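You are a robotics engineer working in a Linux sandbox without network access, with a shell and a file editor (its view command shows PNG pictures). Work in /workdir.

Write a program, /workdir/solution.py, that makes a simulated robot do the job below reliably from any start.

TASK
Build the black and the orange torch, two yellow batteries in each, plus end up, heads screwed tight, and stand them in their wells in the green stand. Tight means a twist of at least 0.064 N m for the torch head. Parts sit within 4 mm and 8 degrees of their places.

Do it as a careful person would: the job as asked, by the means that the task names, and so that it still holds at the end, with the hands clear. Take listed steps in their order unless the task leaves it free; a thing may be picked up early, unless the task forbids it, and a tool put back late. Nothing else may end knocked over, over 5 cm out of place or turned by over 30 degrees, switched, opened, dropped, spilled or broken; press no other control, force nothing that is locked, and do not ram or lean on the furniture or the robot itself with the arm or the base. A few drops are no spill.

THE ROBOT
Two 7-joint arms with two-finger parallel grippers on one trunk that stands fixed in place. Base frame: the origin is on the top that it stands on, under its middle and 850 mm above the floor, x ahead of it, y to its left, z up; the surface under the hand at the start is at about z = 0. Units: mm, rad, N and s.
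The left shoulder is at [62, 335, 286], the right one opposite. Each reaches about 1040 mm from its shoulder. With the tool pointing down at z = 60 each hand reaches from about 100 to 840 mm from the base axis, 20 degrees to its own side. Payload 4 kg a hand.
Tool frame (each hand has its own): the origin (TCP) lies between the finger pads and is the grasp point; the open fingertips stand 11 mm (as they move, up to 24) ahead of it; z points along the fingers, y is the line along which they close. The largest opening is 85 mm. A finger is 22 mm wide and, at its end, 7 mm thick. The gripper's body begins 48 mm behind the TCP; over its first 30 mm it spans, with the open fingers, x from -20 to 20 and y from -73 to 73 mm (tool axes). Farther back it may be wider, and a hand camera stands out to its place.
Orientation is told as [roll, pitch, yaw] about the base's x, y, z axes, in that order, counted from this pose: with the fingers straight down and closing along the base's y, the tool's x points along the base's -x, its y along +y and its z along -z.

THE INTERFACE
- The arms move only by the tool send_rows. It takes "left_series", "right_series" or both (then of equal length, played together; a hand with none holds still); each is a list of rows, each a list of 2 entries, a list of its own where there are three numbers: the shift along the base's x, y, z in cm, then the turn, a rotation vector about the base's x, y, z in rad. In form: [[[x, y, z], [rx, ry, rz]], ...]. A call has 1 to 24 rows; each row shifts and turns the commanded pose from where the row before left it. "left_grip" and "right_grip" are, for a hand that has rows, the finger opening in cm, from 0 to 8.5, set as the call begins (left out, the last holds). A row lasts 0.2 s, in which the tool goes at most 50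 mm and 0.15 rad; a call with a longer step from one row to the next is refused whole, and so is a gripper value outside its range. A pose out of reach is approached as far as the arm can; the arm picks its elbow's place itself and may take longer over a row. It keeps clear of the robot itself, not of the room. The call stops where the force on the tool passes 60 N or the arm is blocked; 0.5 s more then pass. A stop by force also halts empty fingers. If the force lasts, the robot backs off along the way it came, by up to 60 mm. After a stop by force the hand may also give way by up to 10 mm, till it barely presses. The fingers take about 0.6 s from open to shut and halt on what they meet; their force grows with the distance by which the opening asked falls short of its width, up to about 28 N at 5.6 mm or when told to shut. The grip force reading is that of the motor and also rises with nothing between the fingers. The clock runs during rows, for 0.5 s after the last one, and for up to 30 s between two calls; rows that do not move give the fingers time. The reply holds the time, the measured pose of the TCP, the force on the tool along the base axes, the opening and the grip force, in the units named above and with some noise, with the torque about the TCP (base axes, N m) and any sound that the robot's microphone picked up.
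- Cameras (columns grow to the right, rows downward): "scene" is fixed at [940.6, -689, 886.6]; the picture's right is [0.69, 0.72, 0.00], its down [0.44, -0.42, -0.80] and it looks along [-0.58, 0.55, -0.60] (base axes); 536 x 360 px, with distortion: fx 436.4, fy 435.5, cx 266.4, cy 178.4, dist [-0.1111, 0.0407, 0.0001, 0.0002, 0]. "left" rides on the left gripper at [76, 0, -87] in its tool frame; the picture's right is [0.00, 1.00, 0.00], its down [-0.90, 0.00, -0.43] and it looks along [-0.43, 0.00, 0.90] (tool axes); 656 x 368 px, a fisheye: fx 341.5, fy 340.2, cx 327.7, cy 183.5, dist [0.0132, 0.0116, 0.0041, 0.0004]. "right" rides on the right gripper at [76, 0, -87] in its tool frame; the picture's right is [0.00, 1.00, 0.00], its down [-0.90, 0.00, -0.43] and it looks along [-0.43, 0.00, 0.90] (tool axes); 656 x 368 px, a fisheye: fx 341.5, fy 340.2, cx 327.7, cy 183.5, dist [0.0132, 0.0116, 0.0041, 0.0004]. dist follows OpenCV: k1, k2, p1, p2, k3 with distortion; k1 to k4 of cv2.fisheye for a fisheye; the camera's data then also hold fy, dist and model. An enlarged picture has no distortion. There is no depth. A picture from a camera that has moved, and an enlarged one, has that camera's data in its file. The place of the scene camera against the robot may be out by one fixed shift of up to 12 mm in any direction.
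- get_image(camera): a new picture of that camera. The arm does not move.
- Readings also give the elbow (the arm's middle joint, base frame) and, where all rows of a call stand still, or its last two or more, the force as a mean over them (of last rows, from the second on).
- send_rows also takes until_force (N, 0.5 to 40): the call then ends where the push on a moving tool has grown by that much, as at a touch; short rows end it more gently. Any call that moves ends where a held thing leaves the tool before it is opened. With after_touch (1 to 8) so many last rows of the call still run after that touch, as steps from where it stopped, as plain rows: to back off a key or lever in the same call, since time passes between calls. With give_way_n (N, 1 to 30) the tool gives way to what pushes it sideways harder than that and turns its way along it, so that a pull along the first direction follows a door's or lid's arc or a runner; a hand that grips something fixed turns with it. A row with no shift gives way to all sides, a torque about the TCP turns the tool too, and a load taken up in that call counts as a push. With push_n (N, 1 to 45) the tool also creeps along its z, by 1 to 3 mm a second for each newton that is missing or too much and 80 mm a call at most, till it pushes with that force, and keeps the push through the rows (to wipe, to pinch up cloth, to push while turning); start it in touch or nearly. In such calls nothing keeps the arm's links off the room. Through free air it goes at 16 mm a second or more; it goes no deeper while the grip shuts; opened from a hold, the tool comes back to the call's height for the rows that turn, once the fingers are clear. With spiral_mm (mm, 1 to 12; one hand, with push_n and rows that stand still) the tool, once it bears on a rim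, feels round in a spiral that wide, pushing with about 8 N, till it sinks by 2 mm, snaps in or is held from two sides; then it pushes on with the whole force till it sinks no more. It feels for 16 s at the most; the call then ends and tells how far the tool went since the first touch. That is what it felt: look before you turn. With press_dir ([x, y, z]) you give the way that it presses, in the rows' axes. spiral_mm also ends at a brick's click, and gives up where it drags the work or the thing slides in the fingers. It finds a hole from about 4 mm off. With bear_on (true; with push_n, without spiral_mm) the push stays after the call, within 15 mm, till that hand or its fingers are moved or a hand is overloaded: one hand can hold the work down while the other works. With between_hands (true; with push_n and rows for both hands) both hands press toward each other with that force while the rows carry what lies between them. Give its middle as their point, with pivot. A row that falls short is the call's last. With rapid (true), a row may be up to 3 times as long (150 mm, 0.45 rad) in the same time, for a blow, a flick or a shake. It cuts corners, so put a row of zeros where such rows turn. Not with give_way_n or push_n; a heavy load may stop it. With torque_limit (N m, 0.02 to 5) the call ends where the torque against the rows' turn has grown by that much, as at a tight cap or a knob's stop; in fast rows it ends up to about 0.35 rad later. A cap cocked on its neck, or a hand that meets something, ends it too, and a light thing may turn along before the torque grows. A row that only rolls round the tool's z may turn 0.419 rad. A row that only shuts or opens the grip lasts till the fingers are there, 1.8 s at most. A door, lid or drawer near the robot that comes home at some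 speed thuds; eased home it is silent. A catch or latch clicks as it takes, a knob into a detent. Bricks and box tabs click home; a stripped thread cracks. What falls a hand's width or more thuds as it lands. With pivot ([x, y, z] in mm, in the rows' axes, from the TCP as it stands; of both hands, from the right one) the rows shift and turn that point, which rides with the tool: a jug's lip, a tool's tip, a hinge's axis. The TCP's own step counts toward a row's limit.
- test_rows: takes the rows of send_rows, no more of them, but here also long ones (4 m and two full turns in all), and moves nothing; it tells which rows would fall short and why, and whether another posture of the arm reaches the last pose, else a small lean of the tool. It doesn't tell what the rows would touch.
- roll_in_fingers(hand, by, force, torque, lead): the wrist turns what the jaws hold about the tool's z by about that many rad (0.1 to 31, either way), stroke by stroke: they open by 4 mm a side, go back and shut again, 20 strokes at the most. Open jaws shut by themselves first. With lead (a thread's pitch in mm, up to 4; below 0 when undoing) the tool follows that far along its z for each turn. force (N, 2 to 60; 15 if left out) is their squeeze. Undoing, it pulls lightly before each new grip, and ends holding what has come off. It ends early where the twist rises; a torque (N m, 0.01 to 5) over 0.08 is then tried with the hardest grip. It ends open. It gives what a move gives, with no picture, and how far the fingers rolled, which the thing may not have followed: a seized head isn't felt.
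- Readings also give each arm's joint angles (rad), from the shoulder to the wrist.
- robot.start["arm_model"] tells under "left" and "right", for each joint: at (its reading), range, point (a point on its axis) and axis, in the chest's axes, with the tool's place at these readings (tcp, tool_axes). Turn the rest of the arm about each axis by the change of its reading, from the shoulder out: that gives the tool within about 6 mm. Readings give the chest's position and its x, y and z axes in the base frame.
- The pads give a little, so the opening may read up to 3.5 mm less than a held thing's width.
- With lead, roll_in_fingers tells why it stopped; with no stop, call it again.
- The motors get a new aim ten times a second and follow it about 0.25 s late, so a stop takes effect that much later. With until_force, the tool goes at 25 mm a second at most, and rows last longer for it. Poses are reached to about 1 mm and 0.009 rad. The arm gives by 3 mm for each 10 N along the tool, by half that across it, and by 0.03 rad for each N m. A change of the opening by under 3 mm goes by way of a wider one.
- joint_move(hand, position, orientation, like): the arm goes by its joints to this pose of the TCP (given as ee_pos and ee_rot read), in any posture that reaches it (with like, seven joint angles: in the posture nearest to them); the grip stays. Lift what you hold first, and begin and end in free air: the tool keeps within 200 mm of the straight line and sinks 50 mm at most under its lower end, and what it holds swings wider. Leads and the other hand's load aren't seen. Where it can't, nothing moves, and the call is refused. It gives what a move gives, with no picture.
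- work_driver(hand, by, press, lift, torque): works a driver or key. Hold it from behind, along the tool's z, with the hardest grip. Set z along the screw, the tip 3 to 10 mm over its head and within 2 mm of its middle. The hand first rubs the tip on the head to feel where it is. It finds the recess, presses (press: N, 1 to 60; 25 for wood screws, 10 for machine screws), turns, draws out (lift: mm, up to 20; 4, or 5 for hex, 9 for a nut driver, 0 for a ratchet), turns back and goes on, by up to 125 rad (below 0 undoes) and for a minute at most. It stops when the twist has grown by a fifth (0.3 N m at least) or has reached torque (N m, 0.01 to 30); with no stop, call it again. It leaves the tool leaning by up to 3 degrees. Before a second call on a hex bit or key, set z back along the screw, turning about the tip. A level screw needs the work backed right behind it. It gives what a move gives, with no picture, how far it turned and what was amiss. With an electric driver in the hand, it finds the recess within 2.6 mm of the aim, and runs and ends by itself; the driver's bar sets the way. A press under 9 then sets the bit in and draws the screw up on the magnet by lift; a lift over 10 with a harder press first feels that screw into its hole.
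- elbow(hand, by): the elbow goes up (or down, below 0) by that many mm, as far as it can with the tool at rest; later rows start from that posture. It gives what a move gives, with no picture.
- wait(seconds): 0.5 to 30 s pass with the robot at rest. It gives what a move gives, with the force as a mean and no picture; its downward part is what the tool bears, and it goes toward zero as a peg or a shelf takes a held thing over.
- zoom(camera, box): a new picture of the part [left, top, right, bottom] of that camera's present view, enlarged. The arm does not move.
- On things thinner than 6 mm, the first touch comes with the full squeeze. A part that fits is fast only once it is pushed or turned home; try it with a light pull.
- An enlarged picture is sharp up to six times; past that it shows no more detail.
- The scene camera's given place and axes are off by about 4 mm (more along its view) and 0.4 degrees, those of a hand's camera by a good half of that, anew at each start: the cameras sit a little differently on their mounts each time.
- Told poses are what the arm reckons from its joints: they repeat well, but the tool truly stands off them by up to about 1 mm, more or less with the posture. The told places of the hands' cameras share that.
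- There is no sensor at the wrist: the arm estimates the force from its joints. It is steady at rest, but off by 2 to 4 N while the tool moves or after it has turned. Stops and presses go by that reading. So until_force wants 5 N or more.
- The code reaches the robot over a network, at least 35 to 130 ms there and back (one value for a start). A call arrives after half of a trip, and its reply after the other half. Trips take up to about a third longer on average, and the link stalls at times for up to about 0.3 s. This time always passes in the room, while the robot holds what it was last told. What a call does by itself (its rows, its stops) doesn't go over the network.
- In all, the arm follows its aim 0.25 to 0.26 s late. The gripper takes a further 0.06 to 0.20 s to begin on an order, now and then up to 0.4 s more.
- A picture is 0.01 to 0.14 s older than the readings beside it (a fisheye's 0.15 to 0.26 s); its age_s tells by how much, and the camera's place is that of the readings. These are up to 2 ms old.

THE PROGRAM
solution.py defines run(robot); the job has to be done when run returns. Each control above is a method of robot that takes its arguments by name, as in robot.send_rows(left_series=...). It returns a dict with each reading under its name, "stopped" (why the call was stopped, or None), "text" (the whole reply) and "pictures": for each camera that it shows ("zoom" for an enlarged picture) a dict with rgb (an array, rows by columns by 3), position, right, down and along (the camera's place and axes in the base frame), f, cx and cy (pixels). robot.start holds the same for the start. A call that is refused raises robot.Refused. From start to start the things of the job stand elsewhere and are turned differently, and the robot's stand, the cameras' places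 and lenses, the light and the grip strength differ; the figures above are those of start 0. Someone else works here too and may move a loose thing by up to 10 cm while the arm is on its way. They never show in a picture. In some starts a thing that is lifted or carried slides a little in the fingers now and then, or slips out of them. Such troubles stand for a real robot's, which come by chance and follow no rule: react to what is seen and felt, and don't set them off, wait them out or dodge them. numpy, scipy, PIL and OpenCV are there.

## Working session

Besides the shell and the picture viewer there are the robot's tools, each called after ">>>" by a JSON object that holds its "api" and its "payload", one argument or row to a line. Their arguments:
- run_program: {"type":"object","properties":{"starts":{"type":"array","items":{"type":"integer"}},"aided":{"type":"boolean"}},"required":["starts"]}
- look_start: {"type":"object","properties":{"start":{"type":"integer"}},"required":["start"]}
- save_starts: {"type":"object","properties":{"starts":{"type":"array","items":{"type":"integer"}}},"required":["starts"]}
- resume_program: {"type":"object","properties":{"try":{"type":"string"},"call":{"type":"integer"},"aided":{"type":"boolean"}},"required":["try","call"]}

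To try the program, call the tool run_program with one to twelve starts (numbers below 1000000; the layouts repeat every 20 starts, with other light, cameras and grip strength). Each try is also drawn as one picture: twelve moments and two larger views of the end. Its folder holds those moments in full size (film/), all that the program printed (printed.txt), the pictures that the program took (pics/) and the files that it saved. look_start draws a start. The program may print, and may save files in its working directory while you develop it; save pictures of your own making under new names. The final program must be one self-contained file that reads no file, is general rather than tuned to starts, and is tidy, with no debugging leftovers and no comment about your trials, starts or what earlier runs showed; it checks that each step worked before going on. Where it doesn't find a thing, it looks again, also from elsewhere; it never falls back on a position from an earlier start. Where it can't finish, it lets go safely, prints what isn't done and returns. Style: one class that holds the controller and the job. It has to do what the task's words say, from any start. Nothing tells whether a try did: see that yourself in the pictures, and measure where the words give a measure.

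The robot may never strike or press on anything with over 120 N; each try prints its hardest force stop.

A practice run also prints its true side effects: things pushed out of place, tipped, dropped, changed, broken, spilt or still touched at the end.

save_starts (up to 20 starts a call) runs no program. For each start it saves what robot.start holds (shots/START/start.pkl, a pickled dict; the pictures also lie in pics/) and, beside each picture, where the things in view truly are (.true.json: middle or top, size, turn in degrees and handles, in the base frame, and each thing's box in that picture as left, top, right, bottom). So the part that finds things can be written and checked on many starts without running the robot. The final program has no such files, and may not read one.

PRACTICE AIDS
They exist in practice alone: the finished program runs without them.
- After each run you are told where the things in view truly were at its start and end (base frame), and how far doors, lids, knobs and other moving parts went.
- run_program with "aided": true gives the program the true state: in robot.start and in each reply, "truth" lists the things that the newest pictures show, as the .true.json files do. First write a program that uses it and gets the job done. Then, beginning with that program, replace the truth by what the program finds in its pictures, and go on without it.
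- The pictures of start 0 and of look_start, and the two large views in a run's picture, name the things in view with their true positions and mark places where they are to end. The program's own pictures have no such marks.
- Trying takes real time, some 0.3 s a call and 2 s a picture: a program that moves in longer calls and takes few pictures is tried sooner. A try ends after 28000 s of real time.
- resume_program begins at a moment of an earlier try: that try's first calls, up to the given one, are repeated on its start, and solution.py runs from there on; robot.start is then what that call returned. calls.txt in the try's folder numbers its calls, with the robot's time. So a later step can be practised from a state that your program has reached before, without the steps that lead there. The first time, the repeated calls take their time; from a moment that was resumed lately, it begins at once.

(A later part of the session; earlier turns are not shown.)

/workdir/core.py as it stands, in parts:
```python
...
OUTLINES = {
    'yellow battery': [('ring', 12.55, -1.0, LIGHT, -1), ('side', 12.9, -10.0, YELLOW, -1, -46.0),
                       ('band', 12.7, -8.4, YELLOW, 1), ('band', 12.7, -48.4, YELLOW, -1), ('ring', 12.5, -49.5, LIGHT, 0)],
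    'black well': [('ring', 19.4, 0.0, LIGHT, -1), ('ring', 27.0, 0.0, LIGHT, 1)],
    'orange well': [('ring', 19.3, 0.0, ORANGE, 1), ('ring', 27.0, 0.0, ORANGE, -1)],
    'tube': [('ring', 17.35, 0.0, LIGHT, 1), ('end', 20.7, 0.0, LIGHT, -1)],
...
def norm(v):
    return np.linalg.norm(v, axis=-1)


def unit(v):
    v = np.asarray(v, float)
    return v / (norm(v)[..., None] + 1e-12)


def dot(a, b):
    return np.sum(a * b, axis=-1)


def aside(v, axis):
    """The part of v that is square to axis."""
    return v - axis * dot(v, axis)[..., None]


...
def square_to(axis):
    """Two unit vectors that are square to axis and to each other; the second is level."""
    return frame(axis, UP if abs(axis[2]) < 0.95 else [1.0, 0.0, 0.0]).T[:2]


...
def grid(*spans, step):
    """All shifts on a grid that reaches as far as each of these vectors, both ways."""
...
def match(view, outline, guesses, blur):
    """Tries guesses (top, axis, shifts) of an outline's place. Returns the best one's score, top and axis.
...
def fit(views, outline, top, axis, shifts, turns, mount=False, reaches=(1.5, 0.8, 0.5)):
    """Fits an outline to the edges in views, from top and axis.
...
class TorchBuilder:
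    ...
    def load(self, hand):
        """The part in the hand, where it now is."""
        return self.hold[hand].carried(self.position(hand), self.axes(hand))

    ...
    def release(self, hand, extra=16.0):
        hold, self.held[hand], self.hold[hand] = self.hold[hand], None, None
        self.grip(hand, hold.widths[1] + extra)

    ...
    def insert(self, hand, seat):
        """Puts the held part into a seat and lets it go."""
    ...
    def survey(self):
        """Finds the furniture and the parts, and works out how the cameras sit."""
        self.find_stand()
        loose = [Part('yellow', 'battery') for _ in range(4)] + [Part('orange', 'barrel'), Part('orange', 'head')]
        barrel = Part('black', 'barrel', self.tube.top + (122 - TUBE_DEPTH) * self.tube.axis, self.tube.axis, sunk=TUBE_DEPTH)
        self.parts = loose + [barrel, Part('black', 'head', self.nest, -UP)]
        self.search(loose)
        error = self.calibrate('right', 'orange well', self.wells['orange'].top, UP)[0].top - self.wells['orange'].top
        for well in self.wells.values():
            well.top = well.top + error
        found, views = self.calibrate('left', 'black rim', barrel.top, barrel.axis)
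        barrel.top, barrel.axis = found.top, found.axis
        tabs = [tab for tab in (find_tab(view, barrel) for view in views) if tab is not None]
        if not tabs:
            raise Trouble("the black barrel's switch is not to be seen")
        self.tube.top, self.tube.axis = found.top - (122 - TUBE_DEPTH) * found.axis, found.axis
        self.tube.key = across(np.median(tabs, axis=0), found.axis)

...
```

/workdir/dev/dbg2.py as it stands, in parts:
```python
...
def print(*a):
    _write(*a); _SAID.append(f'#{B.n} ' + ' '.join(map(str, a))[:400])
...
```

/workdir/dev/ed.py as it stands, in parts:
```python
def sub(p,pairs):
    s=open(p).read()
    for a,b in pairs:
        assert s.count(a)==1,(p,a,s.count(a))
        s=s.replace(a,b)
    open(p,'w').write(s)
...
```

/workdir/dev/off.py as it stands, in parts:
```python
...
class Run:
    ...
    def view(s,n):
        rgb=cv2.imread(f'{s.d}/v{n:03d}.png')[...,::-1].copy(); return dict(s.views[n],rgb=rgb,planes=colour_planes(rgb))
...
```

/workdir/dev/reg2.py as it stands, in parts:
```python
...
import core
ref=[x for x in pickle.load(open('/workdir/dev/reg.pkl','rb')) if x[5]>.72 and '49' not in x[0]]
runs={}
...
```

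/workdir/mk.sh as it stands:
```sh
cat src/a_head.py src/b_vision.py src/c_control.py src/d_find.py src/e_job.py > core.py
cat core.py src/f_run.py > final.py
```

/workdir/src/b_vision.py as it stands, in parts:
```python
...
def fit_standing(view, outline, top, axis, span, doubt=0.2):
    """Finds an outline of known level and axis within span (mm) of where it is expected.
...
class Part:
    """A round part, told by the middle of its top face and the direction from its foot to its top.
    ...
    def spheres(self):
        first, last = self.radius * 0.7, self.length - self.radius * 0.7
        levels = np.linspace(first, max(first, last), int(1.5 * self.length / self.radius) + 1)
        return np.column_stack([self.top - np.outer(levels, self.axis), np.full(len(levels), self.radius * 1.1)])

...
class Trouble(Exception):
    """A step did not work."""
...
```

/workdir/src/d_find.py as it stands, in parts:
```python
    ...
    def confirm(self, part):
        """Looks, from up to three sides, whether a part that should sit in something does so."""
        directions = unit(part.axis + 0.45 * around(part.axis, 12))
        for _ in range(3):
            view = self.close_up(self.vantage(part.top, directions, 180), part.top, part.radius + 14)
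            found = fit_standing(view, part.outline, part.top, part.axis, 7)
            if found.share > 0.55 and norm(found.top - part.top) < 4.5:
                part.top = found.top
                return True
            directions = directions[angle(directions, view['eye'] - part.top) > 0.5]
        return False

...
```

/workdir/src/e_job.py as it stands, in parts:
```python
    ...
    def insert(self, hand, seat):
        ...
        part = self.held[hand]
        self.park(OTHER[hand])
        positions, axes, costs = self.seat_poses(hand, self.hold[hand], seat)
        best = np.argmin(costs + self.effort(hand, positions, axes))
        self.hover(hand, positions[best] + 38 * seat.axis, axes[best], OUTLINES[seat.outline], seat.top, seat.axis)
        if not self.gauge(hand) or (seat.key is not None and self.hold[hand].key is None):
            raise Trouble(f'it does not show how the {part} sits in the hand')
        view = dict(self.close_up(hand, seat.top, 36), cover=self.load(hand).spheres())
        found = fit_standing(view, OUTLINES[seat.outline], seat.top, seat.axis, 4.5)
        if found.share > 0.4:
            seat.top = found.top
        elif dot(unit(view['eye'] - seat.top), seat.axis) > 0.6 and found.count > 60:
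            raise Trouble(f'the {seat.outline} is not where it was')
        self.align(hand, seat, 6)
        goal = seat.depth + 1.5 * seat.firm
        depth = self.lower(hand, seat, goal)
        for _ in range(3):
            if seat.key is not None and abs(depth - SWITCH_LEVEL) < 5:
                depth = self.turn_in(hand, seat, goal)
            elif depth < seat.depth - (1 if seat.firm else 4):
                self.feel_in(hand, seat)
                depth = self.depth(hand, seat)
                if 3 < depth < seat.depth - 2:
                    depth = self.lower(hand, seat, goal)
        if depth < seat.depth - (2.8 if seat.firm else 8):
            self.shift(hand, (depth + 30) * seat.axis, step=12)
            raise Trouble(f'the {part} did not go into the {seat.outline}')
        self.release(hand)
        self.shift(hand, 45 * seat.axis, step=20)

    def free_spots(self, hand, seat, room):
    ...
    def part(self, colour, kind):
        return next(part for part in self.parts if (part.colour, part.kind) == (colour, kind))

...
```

View /workdir/v/m.png

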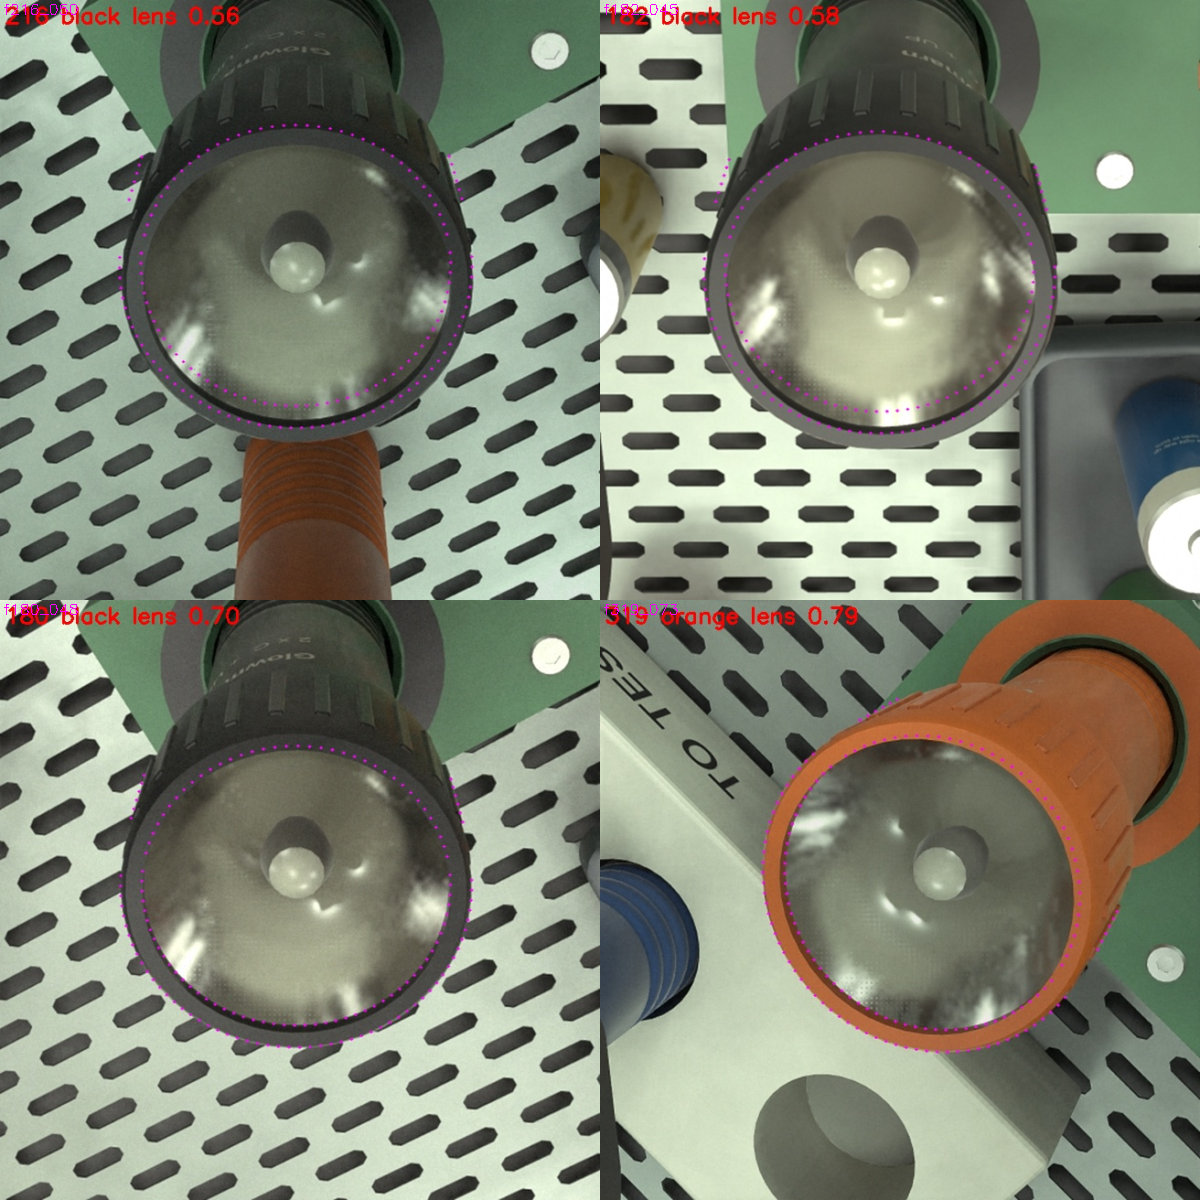

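```bash
cd /workdir && nproc && sed -n 1,135p src/b_vision.py
```

```text
2
# Vision. A view is a picture with its camera's lens, place ('eye') and axes.

def project(view, points):
    """The pixels (..., 2) at which a view shows points."""
    x, y, z = np.moveaxis((points - view['eye']) @ view['axes'], -1, 0)
    k = view.get('dist')
    if view.get('model') == 'fisheye':
        r = np.hypot(x, y) + 1e-9
        t = np.minimum(np.arctan2(r, z), 1.5)
        scale = t * (1 + k[0] * t ** 2 + k[1] * t ** 4 + k[2] * t ** 6 + k[3] * t ** 8) / r
    else:
        scale = 1 / np.maximum(z, 1.0)
        if k is not None:
            r2 = np.minimum((x * x + y * y) * scale ** 2, 2.0)
            scale = scale * (1 + k[0] * r2 + k[1] * r2 ** 2)
    return np.stack([view['cx'] + view['f'] * x * scale, view['cy'] + view.get('fy', view['f']) * y * scale], -1)


def pixels_per_mm(view, point):
    return view['f'] / norm(point - view['eye'])


def inside(view, pixels):
    rows, columns = view['rgb'].shape[:2]
    return np.all((pixels >= 2) & (pixels <= [columns - 3, rows - 3]), axis=-1)


def sample(image, pixels):
    """The image's values at pixels (n, m, 2)."""
    pixels = pixels.astype(np.float32)
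    return cv2.remap(image, pixels[..., 0], pixels[..., 1], cv2.INTER_LINEAR, borderMode=cv2.BORDER_REPLICATE)


def sample_planes(planes, plane, pixels):
    """The values at pixels (n, m, 2), each of the n rows in its own colour plane."""
    values = np.empty(pixels.shape[:2], np.float32)
    for index in np.unique(plane):
        values[plane == index] = sample(planes[index], pixels[plane == index])
    return values


def colour_planes(rgb):
    """Brightness, yellowness and orangeness of a picture."""
    red, green, blue = cv2.split(cv2.GaussianBlur(rgb.astype(np.float32), (0, 0), 1.0))
    return [0.5 * np.log((red + green + blue) / 3 + 12),
            (np.minimum(red, green) - blue) / (np.minimum(red, green) + blue + 30),
            (red - green) / (red + green + 30)]


def colour_map(view, height):
    """Where each colour shows on a level over the bench, on a 2 mm grid: the places, and a mask for each colour."""
    x, y = np.meshgrid(np.arange(-150.0, 800, 2), np.arange(-750.0, 800, 2), indexing='ij')
    places = np.dstack([x, y, np.full_like(x, height)])
    pixels = project(view, places)
    shown = inside(view, pixels)
    if not shown.any():
        return places, dict.fromkeys(('yellow', 'orange', 'green', 'black'), shown)
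    rgb = sample(view['rgb'], pixels).astype(np.float32)
    bench = rgb[shown]
    white = np.median(bench[bench.min(axis=1) >= np.percentile(bench.min(axis=1), 70)], axis=0) + 1
    hue, saturation, value = cv2.split(cv2.cvtColor(rgb / white, cv2.COLOR_RGB2HSV))
    vivid = shown & (saturation > 0.4) & (value > 0.15)
    return places, {'yellow': vivid & (hue > 33) & (hue < 58), 'orange': vivid & (hue > 8) & (hue <= 33),
                    'green': shown & (saturation > 0.22) & (value > 0.15) & (hue > 100) & (hue < 175),
                    'black': shown & (value < 0.45) & (saturation < 0.4)}


def behind(eye, points, spheres):
    """Which points are hidden from eye by any of the spheres."""
    sight, centres = (points - eye)[..., None, :], spheres[:, :3] - eye
    nearest = sight * np.clip(dot(sight, centres) / dot(sight, sight), 0, 1)[..., None]
    return np.any(norm(nearest - centres) < spheres[:, 3], axis=-1)


def hidden(view, points):
    """Which points the fingers of the camera's own hand, or the view's 'cover' of spheres, hide."""
    if 'tcp' not in view:
        return np.zeros(len(points), bool)
    half, tip = view['opening'] / 2, fingertip(view['opening'])
    eye, ends = (view['eye'] - view['tcp']) @ view['tool'], (points - view['tcp']) @ view['tool']
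    lengths = np.minimum(np.linspace(50, 160, 40)[:, None], norm(ends - eye))
    x, y, z = np.moveaxis(eye + unit(ends - eye) * lengths[..., None], -1, 0)
    pad = (np.abs(x) < 12.5) & (np.abs(y) > half - 0.7) & (np.abs(y) < half + 15) & (z < tip + 1.5)
    link = (np.abs(x) < 21) & (np.abs(y) > half - 8 * (z < tip - 52)) & (np.abs(y) < 75) & (z < tip - 38)
    return np.any(pad | link, axis=0) | behind(view['eye'], points, view.get('cover', np.zeros((0, 4))))


def contour(outline, top, axis, eye):
    """The points of an outline that face eye: places, tangents, outward directions, planes and signs."""
    toward = across(eye - top + 1e-6, axis)
    sideways = np.cross(axis, toward)
    distance, height = dot(eye - top, toward), dot(eye - top, axis)
    pieces = [(np.zeros((0, 3)),) * 3 + (np.zeros(0, int),) * 2]
    for kind, radius, level, plane, sign, *more in outline:
        flank = np.arccos(radius / max(distance, radius))
        facing = 1 if level > -15 else -1
        face_shows = facing * (height - level) > 0.25 * distance
        if kind == 'ring' and face_shows:
            first, last = 0.05, 2 * np.pi - 0.05
        elif kind in ('near', 'hint') and face_shows:
            first, last = -1.3, 1.3
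        elif kind == 'end' and facing * (height - level) > 0:
            first, last = flank + 0.2, 2 * np.pi - flank - 0.2
        elif kind in ('end', 'band', 'side') and flank > 0.6:
            first, last = 0.15 - flank, flank - 0.15
        else:
            continue
        if kind == 'side':
            count = int(min((level - more[0]) * distance / np.hypot(distance, height), 40))
            angles, levels = np.repeat([-flank, flank], count), np.tile(np.linspace(level, more[0], count), 2)
        else:
            angles = np.linspace(first, last, int((last - first) * max(radius, 6) / 1.3))
            levels = np.full(len(angles), level)
        radial = np.outer(np.cos(angles), toward) + np.outer(np.sin(angles), sideways)
        if kind == 'ring' and more:
            depth, mouth = more
            sight = radius * radial + (distance * toward - radius * radial) * depth / abs(height - level)
            radial, levels = radial[norm(sight) < mouth], levels[norm(sight) < mouth]
        tangent = 0 * radial + axis if kind == 'side' else np.cross(axis, radial)
        out = {'band': 0 * radial - axis, 'end': radial + facing * axis}.get(kind, radial)
        pieces.append((top + np.outer(levels, axis) + radius * radial, tangent, out,
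                       np.full(len(out), plane), np.full(len(out), sign)))
    return [np.concatenate(column) for column in zip(*pieces)]


def contour_in(view, outline, top, axis):
    """The contour's points that a view shows, with their pixels, pixel normals, planes and signs."""
    points, tangent, out, plane, sign = contour(outline, top, axis, view['eye'])
    pixels = project(view, points)
    normal = unit(project(view, points + 0.1 * tangent) - pixels)[:, ::-1] * [1, -1]
    normal *= np.sign(dot(normal, project(view, points + 0.1 * out) - pixels))[:, None]
    shown = inside(view, pixels) & ~hidden(view, points)
    return points[shown], pixels[shown], normal[shown], plane[shown], sign[shown]
```

```bash
cd /workdir && sed -n 135,430p src/b_vision.py
```

```text
def match(view, outline, guesses, blur):
    """Tries guesses (top, axis, shifts) of an outline's place. Returns the best one's score, top and axis.

    Each point counts for it where it lies on an edge that is blur (mm) wide, and against it where not.
    """
    width = max(1.0, blur * pixels_per_mm(view, guesses[0][0]))
    planes = {row[3]: cv2.GaussianBlur(view['planes'][row[3]], (0, 0), 0.7 * width) for row in outline}
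    best = -np.inf, guesses[0][0], guesses[0][1]
    for top, axis, shifts in guesses:
        points, _, normal, plane, sign = contour_in(view, outline, top, axis)
        if len(points) < 20:
            continue
        pixels, step = project(view, points[:, None] + shifts), width * normal[:, None]
        slope = sample_planes(planes, plane, pixels + step) - sample_planes(planes, plane, pixels - step)
        slope = np.where(sign[:, None] == 0, np.abs(slope), slope * sign[:, None])
        scores = np.sum(np.tanh(slope / 0.15) - 0.3, axis=0)
        if scores.max() > best[0]:
            best = scores.max(), top + shifts[np.argmax(scores)], axis
    return best


def edge_points(view, outline, top, axis, reach):
    """The strongest edge within reach (mm) of each contour point: points, normals, edge pixels, strengths."""
    points, pixels, normal, plane, sign = contour_in(view, [row for row in outline if row[0] != 'hint'], top, axis)
    width = max(3.0, reach * pixels_per_mm(view, top))
    steps = np.arange(-width - 1.5, width + 1.51, 0.5)
    values = sample_planes(view['planes'], plane, pixels[:, None] + steps[None, :, None] * normal[:, None])
    slope = values[:, 6:] - values[:, :-6]
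    slope = np.where(sign[:, None] == 0, np.abs(slope), slope * sign[:, None])
    best = np.argmax(slope * (1 - 0.4 * (steps[3:-3] / width) ** 2), axis=1)
    return points, normal, pixels + steps[3:-3][best][:, None] * normal, slope[np.arange(len(points)), best]


def remounted(view, error):
    """The view with its camera shifted (mm) and turned (rad) in the tool frame."""
    tool = view['tool']
    return dict(view, eye=view['eye'] + tool @ error[:3], axes=turn(tool @ error[3:]) @ view['axes'])


MOUNT_SPREAD = np.array([3.0, 2.5, 4.5, 0.004, 0.004, 0.004])


@dataclass
class Fit:
    """Where an outline was found, the share of it that lies on edges, and so many points in all."""
    top: np.ndarray
    axis: np.ndarray
    share: float
    count: int
    mount: np.ndarray

    @property
    def score(self):
        return (self.share - 0.55) * self.count


def fit(views, outline, top, axis, shifts, turns, mount=False, reaches=(1.5, 0.8, 0.5)):
    """Fits an outline to the edges in views, from top and axis.

    The three shifts (mm) and two turns (rotation vectors) tell by about how much it may be off.
    With mount, the camera's error of mounting is fitted too.
    """
    def unpack(x):
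        seen = [remounted(view, x[5:] * MOUNT_SPREAD) for view in views] if mount else views
        return top + x[:3] @ shifts, turn(x[3:5] @ turns), seen

    def misses(x, matches):
        centre, rotation, seen = unpack(x)
        return np.concatenate([dot(project(view, centre + local @ rotation.T) - found, normal) / scale
                               for view, (local, normal, found, scale) in zip(seen, matches)])

    def cost(x, matches, spread):
        miss = misses(x, matches) / spread
        return np.concatenate([0.3 * np.sign(miss) * np.sqrt(np.log1p(miss ** 2)), x])

    x = np.zeros(11 if mount else 5)
    for reach in reaches:
        centre, rotation, seen = unpack(x)
        matches, count = [], 0
        for view in seen:
            points, normal, found, strength = edge_points(view, outline, centre, rotation @ axis, reach)
            good = strength > 0.025
            count += len(points)
            matches.append(((points[good] - centre) @ rotation, normal[good], found[good], pixels_per_mm(view, centre)))
        x = least_squares(cost, x, args=(matches, 0.3 * reach), x_scale='jac', max_nfev=25).x
    centre, rotation, _ = unpack(x)
    tolerance = max(0.4, norm(views[0]['eye'] - centre) / 600)
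    share = np.sum(np.abs(misses(x, matches)) < tolerance) / max(count, 40)
    return Fit(centre, rotation @ axis, share, count, x[5:] * MOUNT_SPREAD if mount else np.zeros(6))


def fit_standing(view, outline, top, axis, span, doubt=0.2):
    """Finds an outline of known level and axis within span (mm) of where it is expected.

    doubt tells by about how much its level may seem to be off.
    """
    plane, sight, start = square_to(axis), unit(top - view['eye']), top
    for reach, step in ((span, 1.2), (2.0, 0.5)):
        start = match(view, outline, [(start, axis, grid(*(reach * plane), step=step))], step)[1]
    found = fit([view], outline, start, axis, np.vstack([20 * plane, doubt * sight]), 0.002 * plane)
    sight = found.top - view['eye']
    return replace(found, top=found.top + sight * dot(top - found.top, axis) / dot(sight, axis))


def fit_lying(view, outline, top, axis, length, span, sweep):
    """Finds the outline of a lying part within span (mm) and sweep (rad) of where it is expected."""
    for reach, arc, step in ((span, sweep, 1.5), (3.0, 5 / length, 0.7)):
        middle, shifts = top - axis * length / 2, grid([reach, 0, 0], [0, reach, 0], step=step)
        axes = turn(grid(arc * UP, step=3 * step / length)) @ axis
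        _, top, axis = match(view, outline, [(middle + a * length / 2, a, shifts) for a in axes], step)
    return fit([view], outline, top, axis, np.diag([20, 20, 0.7]), np.array([0.3 * UP, 0.02 * np.cross(UP, axis)]))


def fit_leaning(view, outline, flat, radius, length):
    """Fits the outline of a part that has only one end on the bench, from a fit that took it to lie flat."""
    middle, side = flat.top - flat.axis * length / 2, unit(np.cross(UP, flat.axis))
    ray = (view['eye'] - middle) / (view['eye'] - middle)[2]
    axes = unit(flat.axis + grid(0.9 * ray, 13 / length * side, step=4 / length))
    levels = radius * norm(axes[:, :2]) + np.abs(axes[:, 2]) * length / 2
    tops = middle + np.outer(levels - middle[2], ray) + axes * length / 2
    shifts = grid(14 * np.cross(side, UP), 6 * side, step=1.5)
    _, top, axis = match(view, outline, [(top, axis, shifts) for top, axis in zip(tops, axes)], 1.5)
    return fit([view], outline, top, axis, np.diag([20, 20, 0.7]), np.array([0.3 * UP, 0.1 * side]), reaches=(2.5, 1.5, 0.8, 0.5))


def fit_mount(views, tops, outline, axis):
    """How a hand's camera is off on its mount, from views in which an outline of known level seemed to be at tops.

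    Returns the outline's fit, with that error.
    """
    def misses(x):
        seen = [(project(remounted(view, x[3:] * MOUNT_SPREAD), tops[0] + x[:3]) - project(view, top))
                / (0.2 * pixels_per_mm(view, top)) for view, top in zip(views, tops)]
        return np.concatenate(seen + [x[3:], [x[:3] @ axis / 0.3]])

    x = least_squares(misses, np.zeros(9), loss='soft_l1', f_scale=2).x
    plane, error = square_to(axis), x[3:] * MOUNT_SPREAD
    found = fit([remounted(view, error) for view in views], outline, tops[0] + x[:3], axis,
                np.vstack([20 * plane, 0.3 * axis]), 0.005 * plane, mount=True, reaches=(2.0, 1.2, 0.8, 0.5))
    return replace(found, mount=error + found.mount)


def find_tab(view, barrel):
    """The direction of the brass tab on a barrel's rim, which lies over its switch; None if it does not show."""
    if dot(unit(view['eye'] - barrel.top), barrel.axis) < 0.25:
        return None
    directions = around(barrel.axis, 360)
    points = barrel.top + np.array([14.3, 14.8, 15.3])[:, None, None] * directions
    plane = view['planes'][LIGHT] if barrel.colour == 'black' else -view['planes'][ORANGE]
    arcs = (np.arange(360)[:, None] + np.arange(-16, 17)) % 360
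    values = sample(plane, project(view, points)).min(axis=0)[arcs]
    heights = np.minimum(np.mean(values[:, 9:14] - values[:, :5], axis=1), np.mean(values[:, -14:-9] - values[:, -5:], axis=1))
    heights[hidden(view, points[0])[arcs].mean(axis=1) > 0.2] = 0
    peak = np.argmax(heights)
    if heights[peak] < 0.05:
        return None
    profile = values[peak] - np.linspace(values[peak, :3].mean(), values[peak, -3:].mean(), 33)
    return unit(np.clip(profile / np.median(profile[10:-10]) - 0.3, 0, 0.4) @ directions[arcs[peak]])


# The things of the job

@dataclass(eq=False)
class Part:
    """A round part, told by the middle of its top face and the direction from its foot to its top.

    top is None while its place is not known; it is then sought from `near` on. key is the direction of a
    barrel's switch, sunk how deep the part sits in something, turned how far a head has been screwed on, and
    missed where a close look did not show the part. vain_axes are the tool's axes in grasps that came to nothing.
    """
    colour: str
    kind: str
    top: np.ndarray = None
    axis: np.ndarray = field(default_factory=UP.copy)
    key: np.ndarray = None
    sunk: float = 0.0
    turned: float = 0.0
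    near: np.ndarray = None
    missed: list = field(default_factory=list)
    vain_axes: list = field(default_factory=list)

    def __str__(self):
        return f'{self.colour} {self.kind}'

    @property
    def radius(self):
        return SIZES[self.kind][0]

    @property
    def least_radius(self):
        return SIZES['barrel' if self.kind == 'torch' else self.kind][0]

    @property
    def mean_radius(self):
        return (self.least_radius + self.radius) / 2

    @property
    def length(self):
        return SIZES[self.kind][1]

    @property
    def by_ends(self):
        """Whether this part, told in the tool frame, has its ends toward the fingers."""
        return abs(self.axis[1]) > 0.7

    @property
    def widths(self):
        """The least and the greatest width of this part, told in the tool frame, between the fingers."""
        return (self.length, self.length) if self.by_ends else (2 * self.least_radius, 2 * self.radius)

    @property
    def middle(self):
        return self.top - self.axis * self.length / 2

    @property
    def foot(self):
        return self.top - self.axis * self.length

    @property
    def floor(self):
        """The level of the part's lowest point."""
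        return max(min(self.top[2], self.foot[2]) - self.mean_radius * norm(self.axis[:2]), 0.0)

    @property
    def lying(self):
        return abs(self.axis[2]) < 0.7

    @property
    def outline(self):
        """What shows of the part: of one that sits in something, only its top."""
        shown = {'barrel': 'rim'}.get(self.kind, 'lens') if self.sunk else self.kind
        return OUTLINES[f'{self.colour} {shown}']

    @property
    def reversed(self):
        return replace(self, top=self.foot, axis=-self.axis)

    def lose(self, near=None):
        self.near, self.top, self.sunk, self.turned = self.middle if near is None else near, None, 0.0, 0.0

    def spheres(self):
        first, last = self.radius * 0.7, self.length - self.radius * 0.7
        levels = np.linspace(first, max(first, last), int(1.5 * self.length / self.radius) + 1)
        return np.column_stack([self.top - np.outer(levels, self.axis), np.full(len(levels), self.radius * 1.1)])

    def carried(self, position, axes):
        """This part, which is told in the tool frame, in the base frame."""
        return replace(self, top=position + axes @ self.top, axis=axes @ self.axis,
                       key=None if self.key is None else axes @ self.key)

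    def gripped(self, position, axes):
        """This part in the frame of a tool at this pose."""
        return self.carried(-axes.T @ position, axes.T)

    def tool_poses(self, top, axis, keys):
        """Tool poses that bring this part, told in the tool frame, to top and axis, turned toward each of keys."""
        key = square_to(self.axis)[0] if self.key is None else self.key
        axes = frame(axis, keys) @ frame(self.axis, key).T
        return top - axes @ self.top, axes


@dataclass
class Seat:
    """Where a part is to go: a mouth with its outline (None for the bare bench), and how deep the foot goes in.

    In a firm seat the part comes to bear; in another it is let go as far down as the fingers can take it.
    key is the direction in which a barrel's switch has to point.
    """
    outline: str
    top: np.ndarray
    axis: np.ndarray
    depth: float
    firm: bool
    key: np.ndarray = None


@dataclass
class Grasp:
    """A tool pose about a part and the way out from it. From a direct one the part goes straight to its seat."""
    hand: str
    position: np.ndarray
    axes: np.ndarray
    way_out: np.ndarray
    opening: float
    direct: bool


class Trouble(Exception):
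    """A step did not work."""


class Missing(Trouble):
    """A part is nowhere to be seen."""
```

```bash
cd /workdir && cat > dev/ml.py <<'E'
import sys; sys.path.insert(0,'/workdir/dev')
from off import *
from collections import defaultdict
cv2.setNumThreads(1)
def fs(view, outline, top, axis, span, stages, doubt=0.2):
    plane, sight, start = square_to(axis), unit(top - view['eye']), top
    for reach, step in ((span, 1.2),)+stages:
        start = match(view, outline, [(start, axis, grid(*(reach * plane), step=step))], step)[1]
    found = fit([view], outline, start, axis, np.vstack([20 * plane, doubt * sight]), 0.002 * plane)
    sight = found.top - view['eye']
    return replace(found, top=found.top + sight * dot(top - found.top, axis) / dot(sight, axis))
V={'now':((2.0,0.5),),'3.5':((3.5,0.5),),'3.5/.35':((3.5,0.35),),'4.2/.6':((4.2,0.6),)}
rng=np.random.default_rng(0); S=defaultdict(list)
for d in sorted(glob.glob('runs/02[23]_*'))[int(sys.argv[1])::2]:
    r=Run(d.split('/')[1])
    for n,name,top,axis,share,nv in r.fits:
        if nv>1 or share<0.5 or name not in('black lens','black rim','orange lens','tube') or n<60: continue
        v=r.view(n)
        if 'model' in v and v['model']=='fisheye': continue
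        start=top+rng.normal(0,1.2,2)@square_to(axis)
        F={k:fs(v,OUTLINES[name],start,axis,7,st) for k,st in V.items()}
        b=max(F.values(),key=lambda f:f.share)
        for k,f in F.items():
            S[name,k].append((f.share,norm(f.top-b.top)))
        if any(norm(f.top-b.top)>0.9 for f in F.values()): print(d,n,name,{k:(round(f.share,2),round(norm(f.top-b.top),1)) for k,f in F.items()},flush=True)
for k,v in sorted(S.items()):
    v=np.array(v); print(k,len(v),'share',np.percentile(v[:,0],[0,10,50]),'mis',(v[:,1]>0.9).sum())
E
(python3 dev/ml.py 0 > v/ml0.txt 2>&1 &) ; python3 dev/ml.py 1 > v/ml1.txt 2>&1; sleep 10; cat v/ml0.txt v/ml1.txt | sed 's/np.float64//g'
```

```text
runs/022_start80 194 black lens {'now': ((0.8), (0.0)), '3.5': ((0.8), (0.0)), '3.5/.35': ((0.79), (0.0)), '4.2/.6': ((0.55), (2.0))}
runs/023_start102 182 black lens {'now': ((0.61), (2.4)), '3.5': ((0.61), (2.4)), '3.5/.35': ((0.84), (0.0)), '4.2/.6': ((0.58), (2.3))}
('black lens', '3.5') 48 share [0.61 0.79 0.88] mis 1
('black lens', '3.5/.35') 48 share [0.7  0.79 0.88] mis 0
('black lens', '4.2/.6') 48 share [0.55 0.78 0.88] mis 2
('black lens', 'now') 48 share [0.61 0.79 0.88] mis 1
('black rim', '3.5') 87 share [0.81 0.86 0.91] mis 0
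('black rim', '3.5/.35') 87 share [0.81 0.86 0.91] mis 0
('black rim', '4.2/.6') 87 share [0.81 0.86 0.91] mis 0
('black rim', 'now') 87 share [0.81 0.86 0.91] mis 0
('orange lens', '3.5') 49 share [0.79 0.93 0.99] mis 0
('orange lens', '3.5/.35') 49 share [0.79 0.94 0.99] mis 0
('orange lens', '4.2/.6') 49 share [0.79 0.93 0.99] mis 0
('orange lens', 'now') 49 share [0.79 0.93 0.99] mis 0
('tube', '3.5') 12 share [0.87 0.88 0.9 ] mis 0
('tube', '3.5/.35') 12 share [0.87 0.88 0.9 ] mis 0
('tube', '4.2/.6') 12 share [0.87 0.88 0.9 ] mis 0
('tube', 'now') 12 share [0.87 0.88 0.9 ] mis 0
runs/022_start83 177 black lens {'now': ((0.82), (0.0)), '3.5': ((0.82), (0.0)), '3.5/.35': ((0.82), (0.0)), '4.2/.6': ((0.53), (2.1))}
runs/022_start91 153 black lens {'now': ((0.83), (0.0)), '3.5': ((0.83), (0.0)), '3.5/.35': ((0.83), (0.0)), '4.2/.6': ((0.57), (2.2))}
('black lens', '3.5') 47 share [0.77 0.83 0.89] mis 0
('black lens', '3.5/.35') 47 share [0.76 0.83 0.89] mis 0
('black lens', '4.2/.6') 47 share [0.53 0.82 0.89] mis 2
('black lens', 'now') 47 share [0.77 0.83 0.89] mis 0
('black rim', '3.5') 70 share [0.44 0.85 0.9 ] mis 0
('black rim', '3.5/.35') 70 share [0.43 0.85 0.9 ] mis 0
('black rim', '4.2/.6') 70 share [0.42 0.86 0.9 ] mis 0
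('black rim', 'now') 70 share [0.39 0.85 0.9 ] mis 0
('orange lens', '3.5') 44 share [0.84 0.95 1.  ] mis 0
('orange lens', '3.5/.35') 44 share [0.84 0.95 1.  ] mis 0
('orange lens', '4.2/.6') 44 share [0.84 0.95 1.  ] mis 0
('orange lens', 'now') 44 share [0.84 0.95 1.  ] mis 0
('tube', '3.5') 12 share [0.29 0.61 0.91] mis 0
('tube', '3.5/.35') 12 share [0.29 0.62 0.91] mis 0
('tube', '4.2/.6') 12 share [0.29 0.62 0.91] mis 0
('tube', 'now') 12 share [0.29 0.61 0.91] mis 0
```

```bash
cd /workdir && cp -r src src_bak6 && cat dev/ed.py | head -20 && python3 - <<'E'
import sys; sys.path.insert(0,'dev')
from ed import *
sub('src/b_vision.py',"((span, 1.2), (2.0, 0.5))","((span, 1.2), (3.5, 0.35))")
sub('src/e_job.py',"""        found = fit_standing(view, OUTLINES[seat.outline], seat.top, seat.axis, 4.5)
        if found.share > 0.4:
            seat.top = found.top
        elif dot(unit(view['eye'] - seat.top), seat.axis) > 0.6 and found.count > 60:
""","""        found = fit_standing(view, OUTLINES[seat.outline], seat.top, seat.axis, 3)
        if found.share > (0.4 if norm(found.top - seat.top) < 3 else 0.8):
            seat.top = found.top
        elif found.share < 0.4 and found.count > 60 and dot(unit(view['eye'] - seat.top), seat.axis) > 0.6:
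""")
sub('src/e_job.py',"""            raise Trouble(f'the {part} did not go into the {seat.outline}')
        self.release(hand)
""","""            raise Trouble(f'the {part} did not go into the {seat.outline}')
        seat.top = seat.top + aside(self.load(hand).top - seat.top, seat.axis)
        self.release(hand)
""")
E
sh mk.sh; cat > dev/t1.py <<'E'
import sys; sys.path.insert(0,'/workdir/dev')
from off import *
r=Run('023_start103'); v=r.view(144)
head=Part('black','head',np.array([347.93,255.46,288.86]),unit([0.08,-0.12,0.99]))
v['cover']=head.spheres()
for span in (3,4.5):
  for s in ([344.,262.97,221.45],[342.5,263.3,221.5]):
    f=fit_standing(v,OUTLINES['black rim'],np.array(s),unit([0.07,-0.12,0.99]),span); print(span,s,f.top,f.share,f.count)
E
python3 dev/t1.py
```

```text
def sub(p,pairs):
    s=open(p).read()
    for a,b in pairs:
        assert s.count(a)==1,(p,a,s.count(a))
        s=s.replace(a,b)
    open(p,'w').write(s)
def cut(p,a,b,new):
    s=open(p).read(); i=s.index(a); j=s.index(b,i); open(p,'w').write(s[:i]+new+s[j:])
3 [344.0, 262.97, 221.45] [343.41 263.52 221.56] 0.5555555555555556 45
3 [342.5, 263.3, 221.5] [343.4  263.55 221.47] 0.5555555555555556 45
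4.5 [344.0, 262.97, 221.45] [346.23 257.71 220.66] 0.6190476190476191 63
4.5 [342.5, 263.3, 221.5] [343.4  263.55 221.47] 0.5555555555555556 45Traceback (most recent call last):
  File "<stdin>", line 3, in <module>
TypeError: sub() takes 2 positional arguments but 3 were given
```

```bash
cd /workdir && python3 - <<'E'
import sys; sys.path.insert(0,'dev')
from ed import *
sub('src/b_vision.py',[("((span, 1.2), (2.0, 0.5))","((span, 1.2), (3.5, 0.35))")])
sub('src/e_job.py',[("""        found = fit_standing(view, OUTLINES[seat.outline], seat.top, seat.axis, 4.5)
        if found.share > 0.4:
            seat.top = found.top
        elif dot(unit(view['eye'] - seat.top), seat.axis) > 0.6 and found.count > 60:
""","""        found = fit_standing(view, OUTLINES[seat.outline], seat.top, seat.axis, 3)
        if found.share > (0.4 if norm(found.top - seat.top) < 3 else 0.8):
            seat.top = found.top
        elif found.share < 0.4 and found.count > 60 and dot(unit(view['eye'] - seat.top), seat.axis) > 0.6:
"""),("""            raise Trouble(f'the {part} did not go into the {seat.outline}')
        self.release(hand)
""","""            raise Trouble(f'the {part} did not go into the {seat.outline}')
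        seat.top = seat.top + aside(self.load(hand).top - seat.top, seat.axis)
        self.release(hand)
""")])
E
sh mk.sh; python3 dev/t1.py; cat mk.sh mkdev.sh mockall.sh; grep -h "fit tube" runs/02[23]*/log.txt | awk '{print $(NF-2), $NF}' | sort | head -5
```

```text
3 [344.0, 262.97, 221.45] [343.42 263.52 221.56] 0.5555555555555556 45
3 [342.5, 263.3, 221.5] [343.39 263.55 221.47] 0.5555555555555556 45
4.5 [344.0, 262.97, 221.45] [347.54 256.58 220.43] 0.6617647058823529 68
4.5 [342.5, 263.3, 221.5] [343.39 263.55 221.47] 0.5555555555555556 45
cat src/a_head.py src/b_vision.py src/c_control.py src/d_find.py src/e_job.py > core.py
cat core.py src/f_run.py > final.py
sh mk.sh; cat core.py dev/dbg2.py dev/${1:-r0}.py > solution.py; python3 -c "import solution"
export OMP_NUM_THREADS=1 OPENBLAS_NUM_THREADS=1; (python3 dev/mock.py 0 1 2 3 4 5 6 7 8 9 > /tmp/m1.txt 2>&1 & python3 dev/mock.py 10 11 12 13 14 15 16 17 18 19 > /tmp/m2.txt 2>&1; wait); cat /tmp/m1.txt /tmp/m2.txt | grep -v "^Both" | uniq -c | cut -c1-220
0.78 49
0.86 137
0.87 134
0.87 135
0.87 86
```

```bash
cd /workdir && python3 - <<'E'
import sys; sys.path.insert(0,'dev')
from ed import *
sub('src/e_job.py',[("""        seat.top = seat.top + aside(self.load(hand).top - seat.top, seat.axis)
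""","")])
sub('src/d_find.py',[("""            if found.share > 0.55 and norm(found.top - part.top) < 4.5:
""","""            if found.share > (0.55 if norm(found.top - part.top) < 4.5 else 0.75):
""")])
E
sh mk.sh; awk 'length>125{print FILENAME": "FNR": "length": "$0}' src/*.py; cat src/f_run.py; cat dev/r0.py
```

```text
src/b_vision.py: 258: 130:     return fit([view], outline, top, axis, np.diag([20, 20, 0.7]), np.array([0.3 * UP, 0.1 * side]), reaches=(2.5, 1.5, 0.8, 0.5))
src/b_vision.py: 287: 127:     heights = np.minimum(np.mean(values[:, 9:14] - values[:, :5], axis=1), np.mean(values[:, -14:-9] - values[:, -5:], axis=1))
src/c_control.py: 182: 126:         return (self.strain(hand, positions, axes) + norm(positions - self.position(hand)) / 600 + 1.0 * (hand in self.parked)
src/c_control.py: 238: 131:         if part and (self.opening(hand) < min(self.hold[hand].widths[0], 33) - 7 or 'left the tool' in str(self.state['stopped'])):
src/c_control.py: 322: 131:                 target = tree[-1][-1] + (target - tree[-1][-1]) * 0.3 * (self.random.random(7) < 0.4) + np.r_[60 * UP, np.zeros(4)]
src/c_control.py: 384: 126:         for index, planner in [(index, self.route) for index in goals] + [(index, self.winding_route) for index in goals[:2]]:
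src/d_find.py: 158: 127:                     if (found.share > least and self.may_rest(pose) and all(norm(other - pose.middle) > 20 for other in others)
src/d_find.py: 254: 129:         white = np.median(sample(view['rgb'], project(view, (barrel.top - 14 * barrel.axis + 19.5 * directions)[None]))[..., 1:])
src/e_job.py: 34: 133:         gaps = [sphere_gaps(placed(hand_spheres(2 * hold.radius + play), np.tile(hold.top + back * hold.axis, (4, 1)), axes), holder)
src/e_job.py: 60: 126:                     total += np.clip(4 - gaps[0], 0, 4) * (not part.lying) + (least <= 0.5) * (40 - 4 * np.clip(least, -5, 1))
src/e_job.py: 61: 130:                     options += [(total[i], abs(tilt[i]), Grasp(hand, positions[i], axes[i], ways_out[i], width + play, kind == 0))
src/e_job.py: 289: 135:         free = np.minimum(box_gaps(probes, np.vstack([self.boxes, MOUNTS])), sphere_gaps(probes, np.concatenate(self.loose_spheres())))
src/e_job.py: 349: 126:         blind = seat.key is not None and hold.key is None and dot(unit(self.camera[hand]['eye'] - hold.top), hold.axis) < 0.25
src/e_job.py: 387: 126:         barrel = Part('black', 'barrel', self.tube.top + (122 - TUBE_DEPTH) * self.tube.axis, self.tube.axis, sunk=TUBE_DEPTH)
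src/e_job.py: 436: 127:             head.kind, head.top, head.sunk = 'torch', aside(head.top - rim.top, rim.axis) + rim.top + 20 * rim.axis, TUBE_DEPTH


def run(robot):
    TorchBuilder(robot).work()
def run(robot):
    b = begin(robot)
    try:
        b.work()
    except Exception:
        print(traceback.format_exc())
    finish()
```

```bash
cd /workdir && awk 'length>120{print FILENAME":"FNR":"length": "$0}' src/*.py
```

```text
src/a_head.py:38:124:                        ('band', 12.7, -8.4, YELLOW, 1), ('band', 12.7, -48.4, YELLOW, -1), ('ring', 12.5, -49.5, LIGHT, 0)],
src/b_vision.py:258:130:     return fit([view], outline, top, axis, np.diag([20, 20, 0.7]), np.array([0.3 * UP, 0.1 * side]), reaches=(2.5, 1.5, 0.8, 0.5))
src/b_vision.py:287:127:     heights = np.minimum(np.mean(values[:, 9:14] - values[:, :5], axis=1), np.mean(values[:, -14:-9] - values[:, -5:], axis=1))
src/c_control.py:65:121:         return self.lens_at(camera, self.position(camera), self.axes(camera)) if camera in HANDS else self.camera[camera]
src/c_control.py:139:122:         return (self.reach_margin(hand, position, axes) > margin) & (np.abs(self.roll(hand, position, axes)) < ROLL_LIMIT)
src/c_control.py:182:126:         return (self.strain(hand, positions, axes) + norm(positions - self.position(hand)) / 600 + 1.0 * (hand in self.parked)
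src/c_control.py:238:131:         if part and (self.opening(hand) < min(self.hold[hand].widths[0], 33) - 7 or 'left the tool' in str(self.state['stopped'])):
src/c_control.py:319:121:             target = self.random.uniform([130, -450, 150, -1, -1, -1, -ROLL_LIMIT], [480, 450, 450, 1, 1, 0, ROLL_LIMIT])
src/c_control.py:322:131:                 target = tree[-1][-1] + (target - tree[-1][-1]) * 0.3 * (self.random.random(7) < 0.4) + np.r_[60 * UP, np.zeros(4)]
src/c_control.py:347:122:         if np.abs(joints - self.state[hand + '_joint angles']).max() < 0.35 or not self.in_reach(hand, position, axes, 0):
src/c_control.py:384:126:         for index, planner in [(index, self.route) for index in goals] + [(index, self.winding_route) for index in goals[:2]]:
src/d_find.py:24:123:         toward = directions[np.argmax(np.convolve(np.tile(sample(masks['green'].astype(np.float32), cells).sum(axis=0), 3),
src/d_find.py:82:123:         looks = [(spot, 0 if spot[0] < 300 else 2) for spot in spots] + [(spot, side) for side in (1, 3) for spot in spots]
src/d_find.py:158:127:                     if (found.share > least and self.may_rest(pose) and all(norm(other - pose.middle) > 20 for other in others)
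src/d_find.py:175:121:         """The best fit of a part that rests on a floor, along one of these axes, where the ray through spot meets it."""
src/d_find.py:208:123:                 else replace(fit_standing(view, part.outline, pose.top, pose.axis, 7 if part.sunk else 16), axis=pose.axis)
src/d_find.py:254:129:         white = np.median(sample(view['rgb'], project(view, (barrel.top - 14 * barrel.axis + 19.5 * directions)[None]))[..., 1:])
src/e_job.py:10:121:         """Grasps all round a part near its top: positions, axes, ways out, tilts against the part's axis, and the width.
src/e_job.py:15:121:         axes = frame(-part.axis * np.cos(tilt) - toward * np.sin(tilt), toward * np.cos(tilt) - part.axis * np.sin(tilt))
src/e_job.py:34:133:         gaps = [sphere_gaps(placed(hand_spheres(2 * hold.radius + play), np.tile(hold.top + back * hold.axis, (4, 1)), axes), holder)
src/e_job.py:45:121:             kinds.append(self.side_grasps(replace(part.reversed, top=part.foot + 30 * part.axis), np.radians([-90, 90])))
src/e_job.py:54:123:                     costs += 5 * (np.abs(axes[:, :, 1] @ vain[:, 1]) > 0.9) + 5 * (np.sum(axes * vain, axis=(1, 2)) > 2.75)
src/e_job.py:60:126:                     total += np.clip(4 - gaps[0], 0, 4) * (not part.lying) + (least <= 0.5) * (40 - 4 * np.clip(least, -5, 1))
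src/e_job.py:61:130:                     options += [(total[i], abs(tilt[i]), Grasp(hand, positions[i], axes[i], ways_out[i], width + play, kind == 0))
src/e_job.py:230:121:         self.call('send_rows', **{hand + '_series': [STILL] * 3}, push_n=4, spiral_mm=4, press_dir=(-seat.axis).tolist())
src/e_job.py:234:121:         """Turns a barrel whose switch bears on the tube a little to either side, to find the slot. Returns its depth."""
src/e_job.py:289:135:         free = np.minimum(box_gaps(probes, np.vstack([self.boxes, MOUNTS])), sphere_gaps(probes, np.concatenate(self.loose_spheres())))
src/e_job.py:329:125:         part.top, part.axis, part.key = middles[best] + turns[best] @ (part.top - part.middle), turns[best] @ part.axis, None
src/e_job.py:349:126:         blind = seat.key is not None and hold.key is None and dot(unit(self.camera[hand]['eye'] - hold.top), hold.axis) < 0.25
src/e_job.py:387:126:         barrel = Part('black', 'barrel', self.tube.top + (122 - TUBE_DEPTH) * self.tube.axis, self.tube.axis, sunk=TUBE_DEPTH)
src/e_job.py:436:127:             head.kind, head.top, head.sunk = 'torch', aside(head.top - rim.top, rim.axis) + rim.top + 20 * rim.axis, TUBE_DEPTH
```

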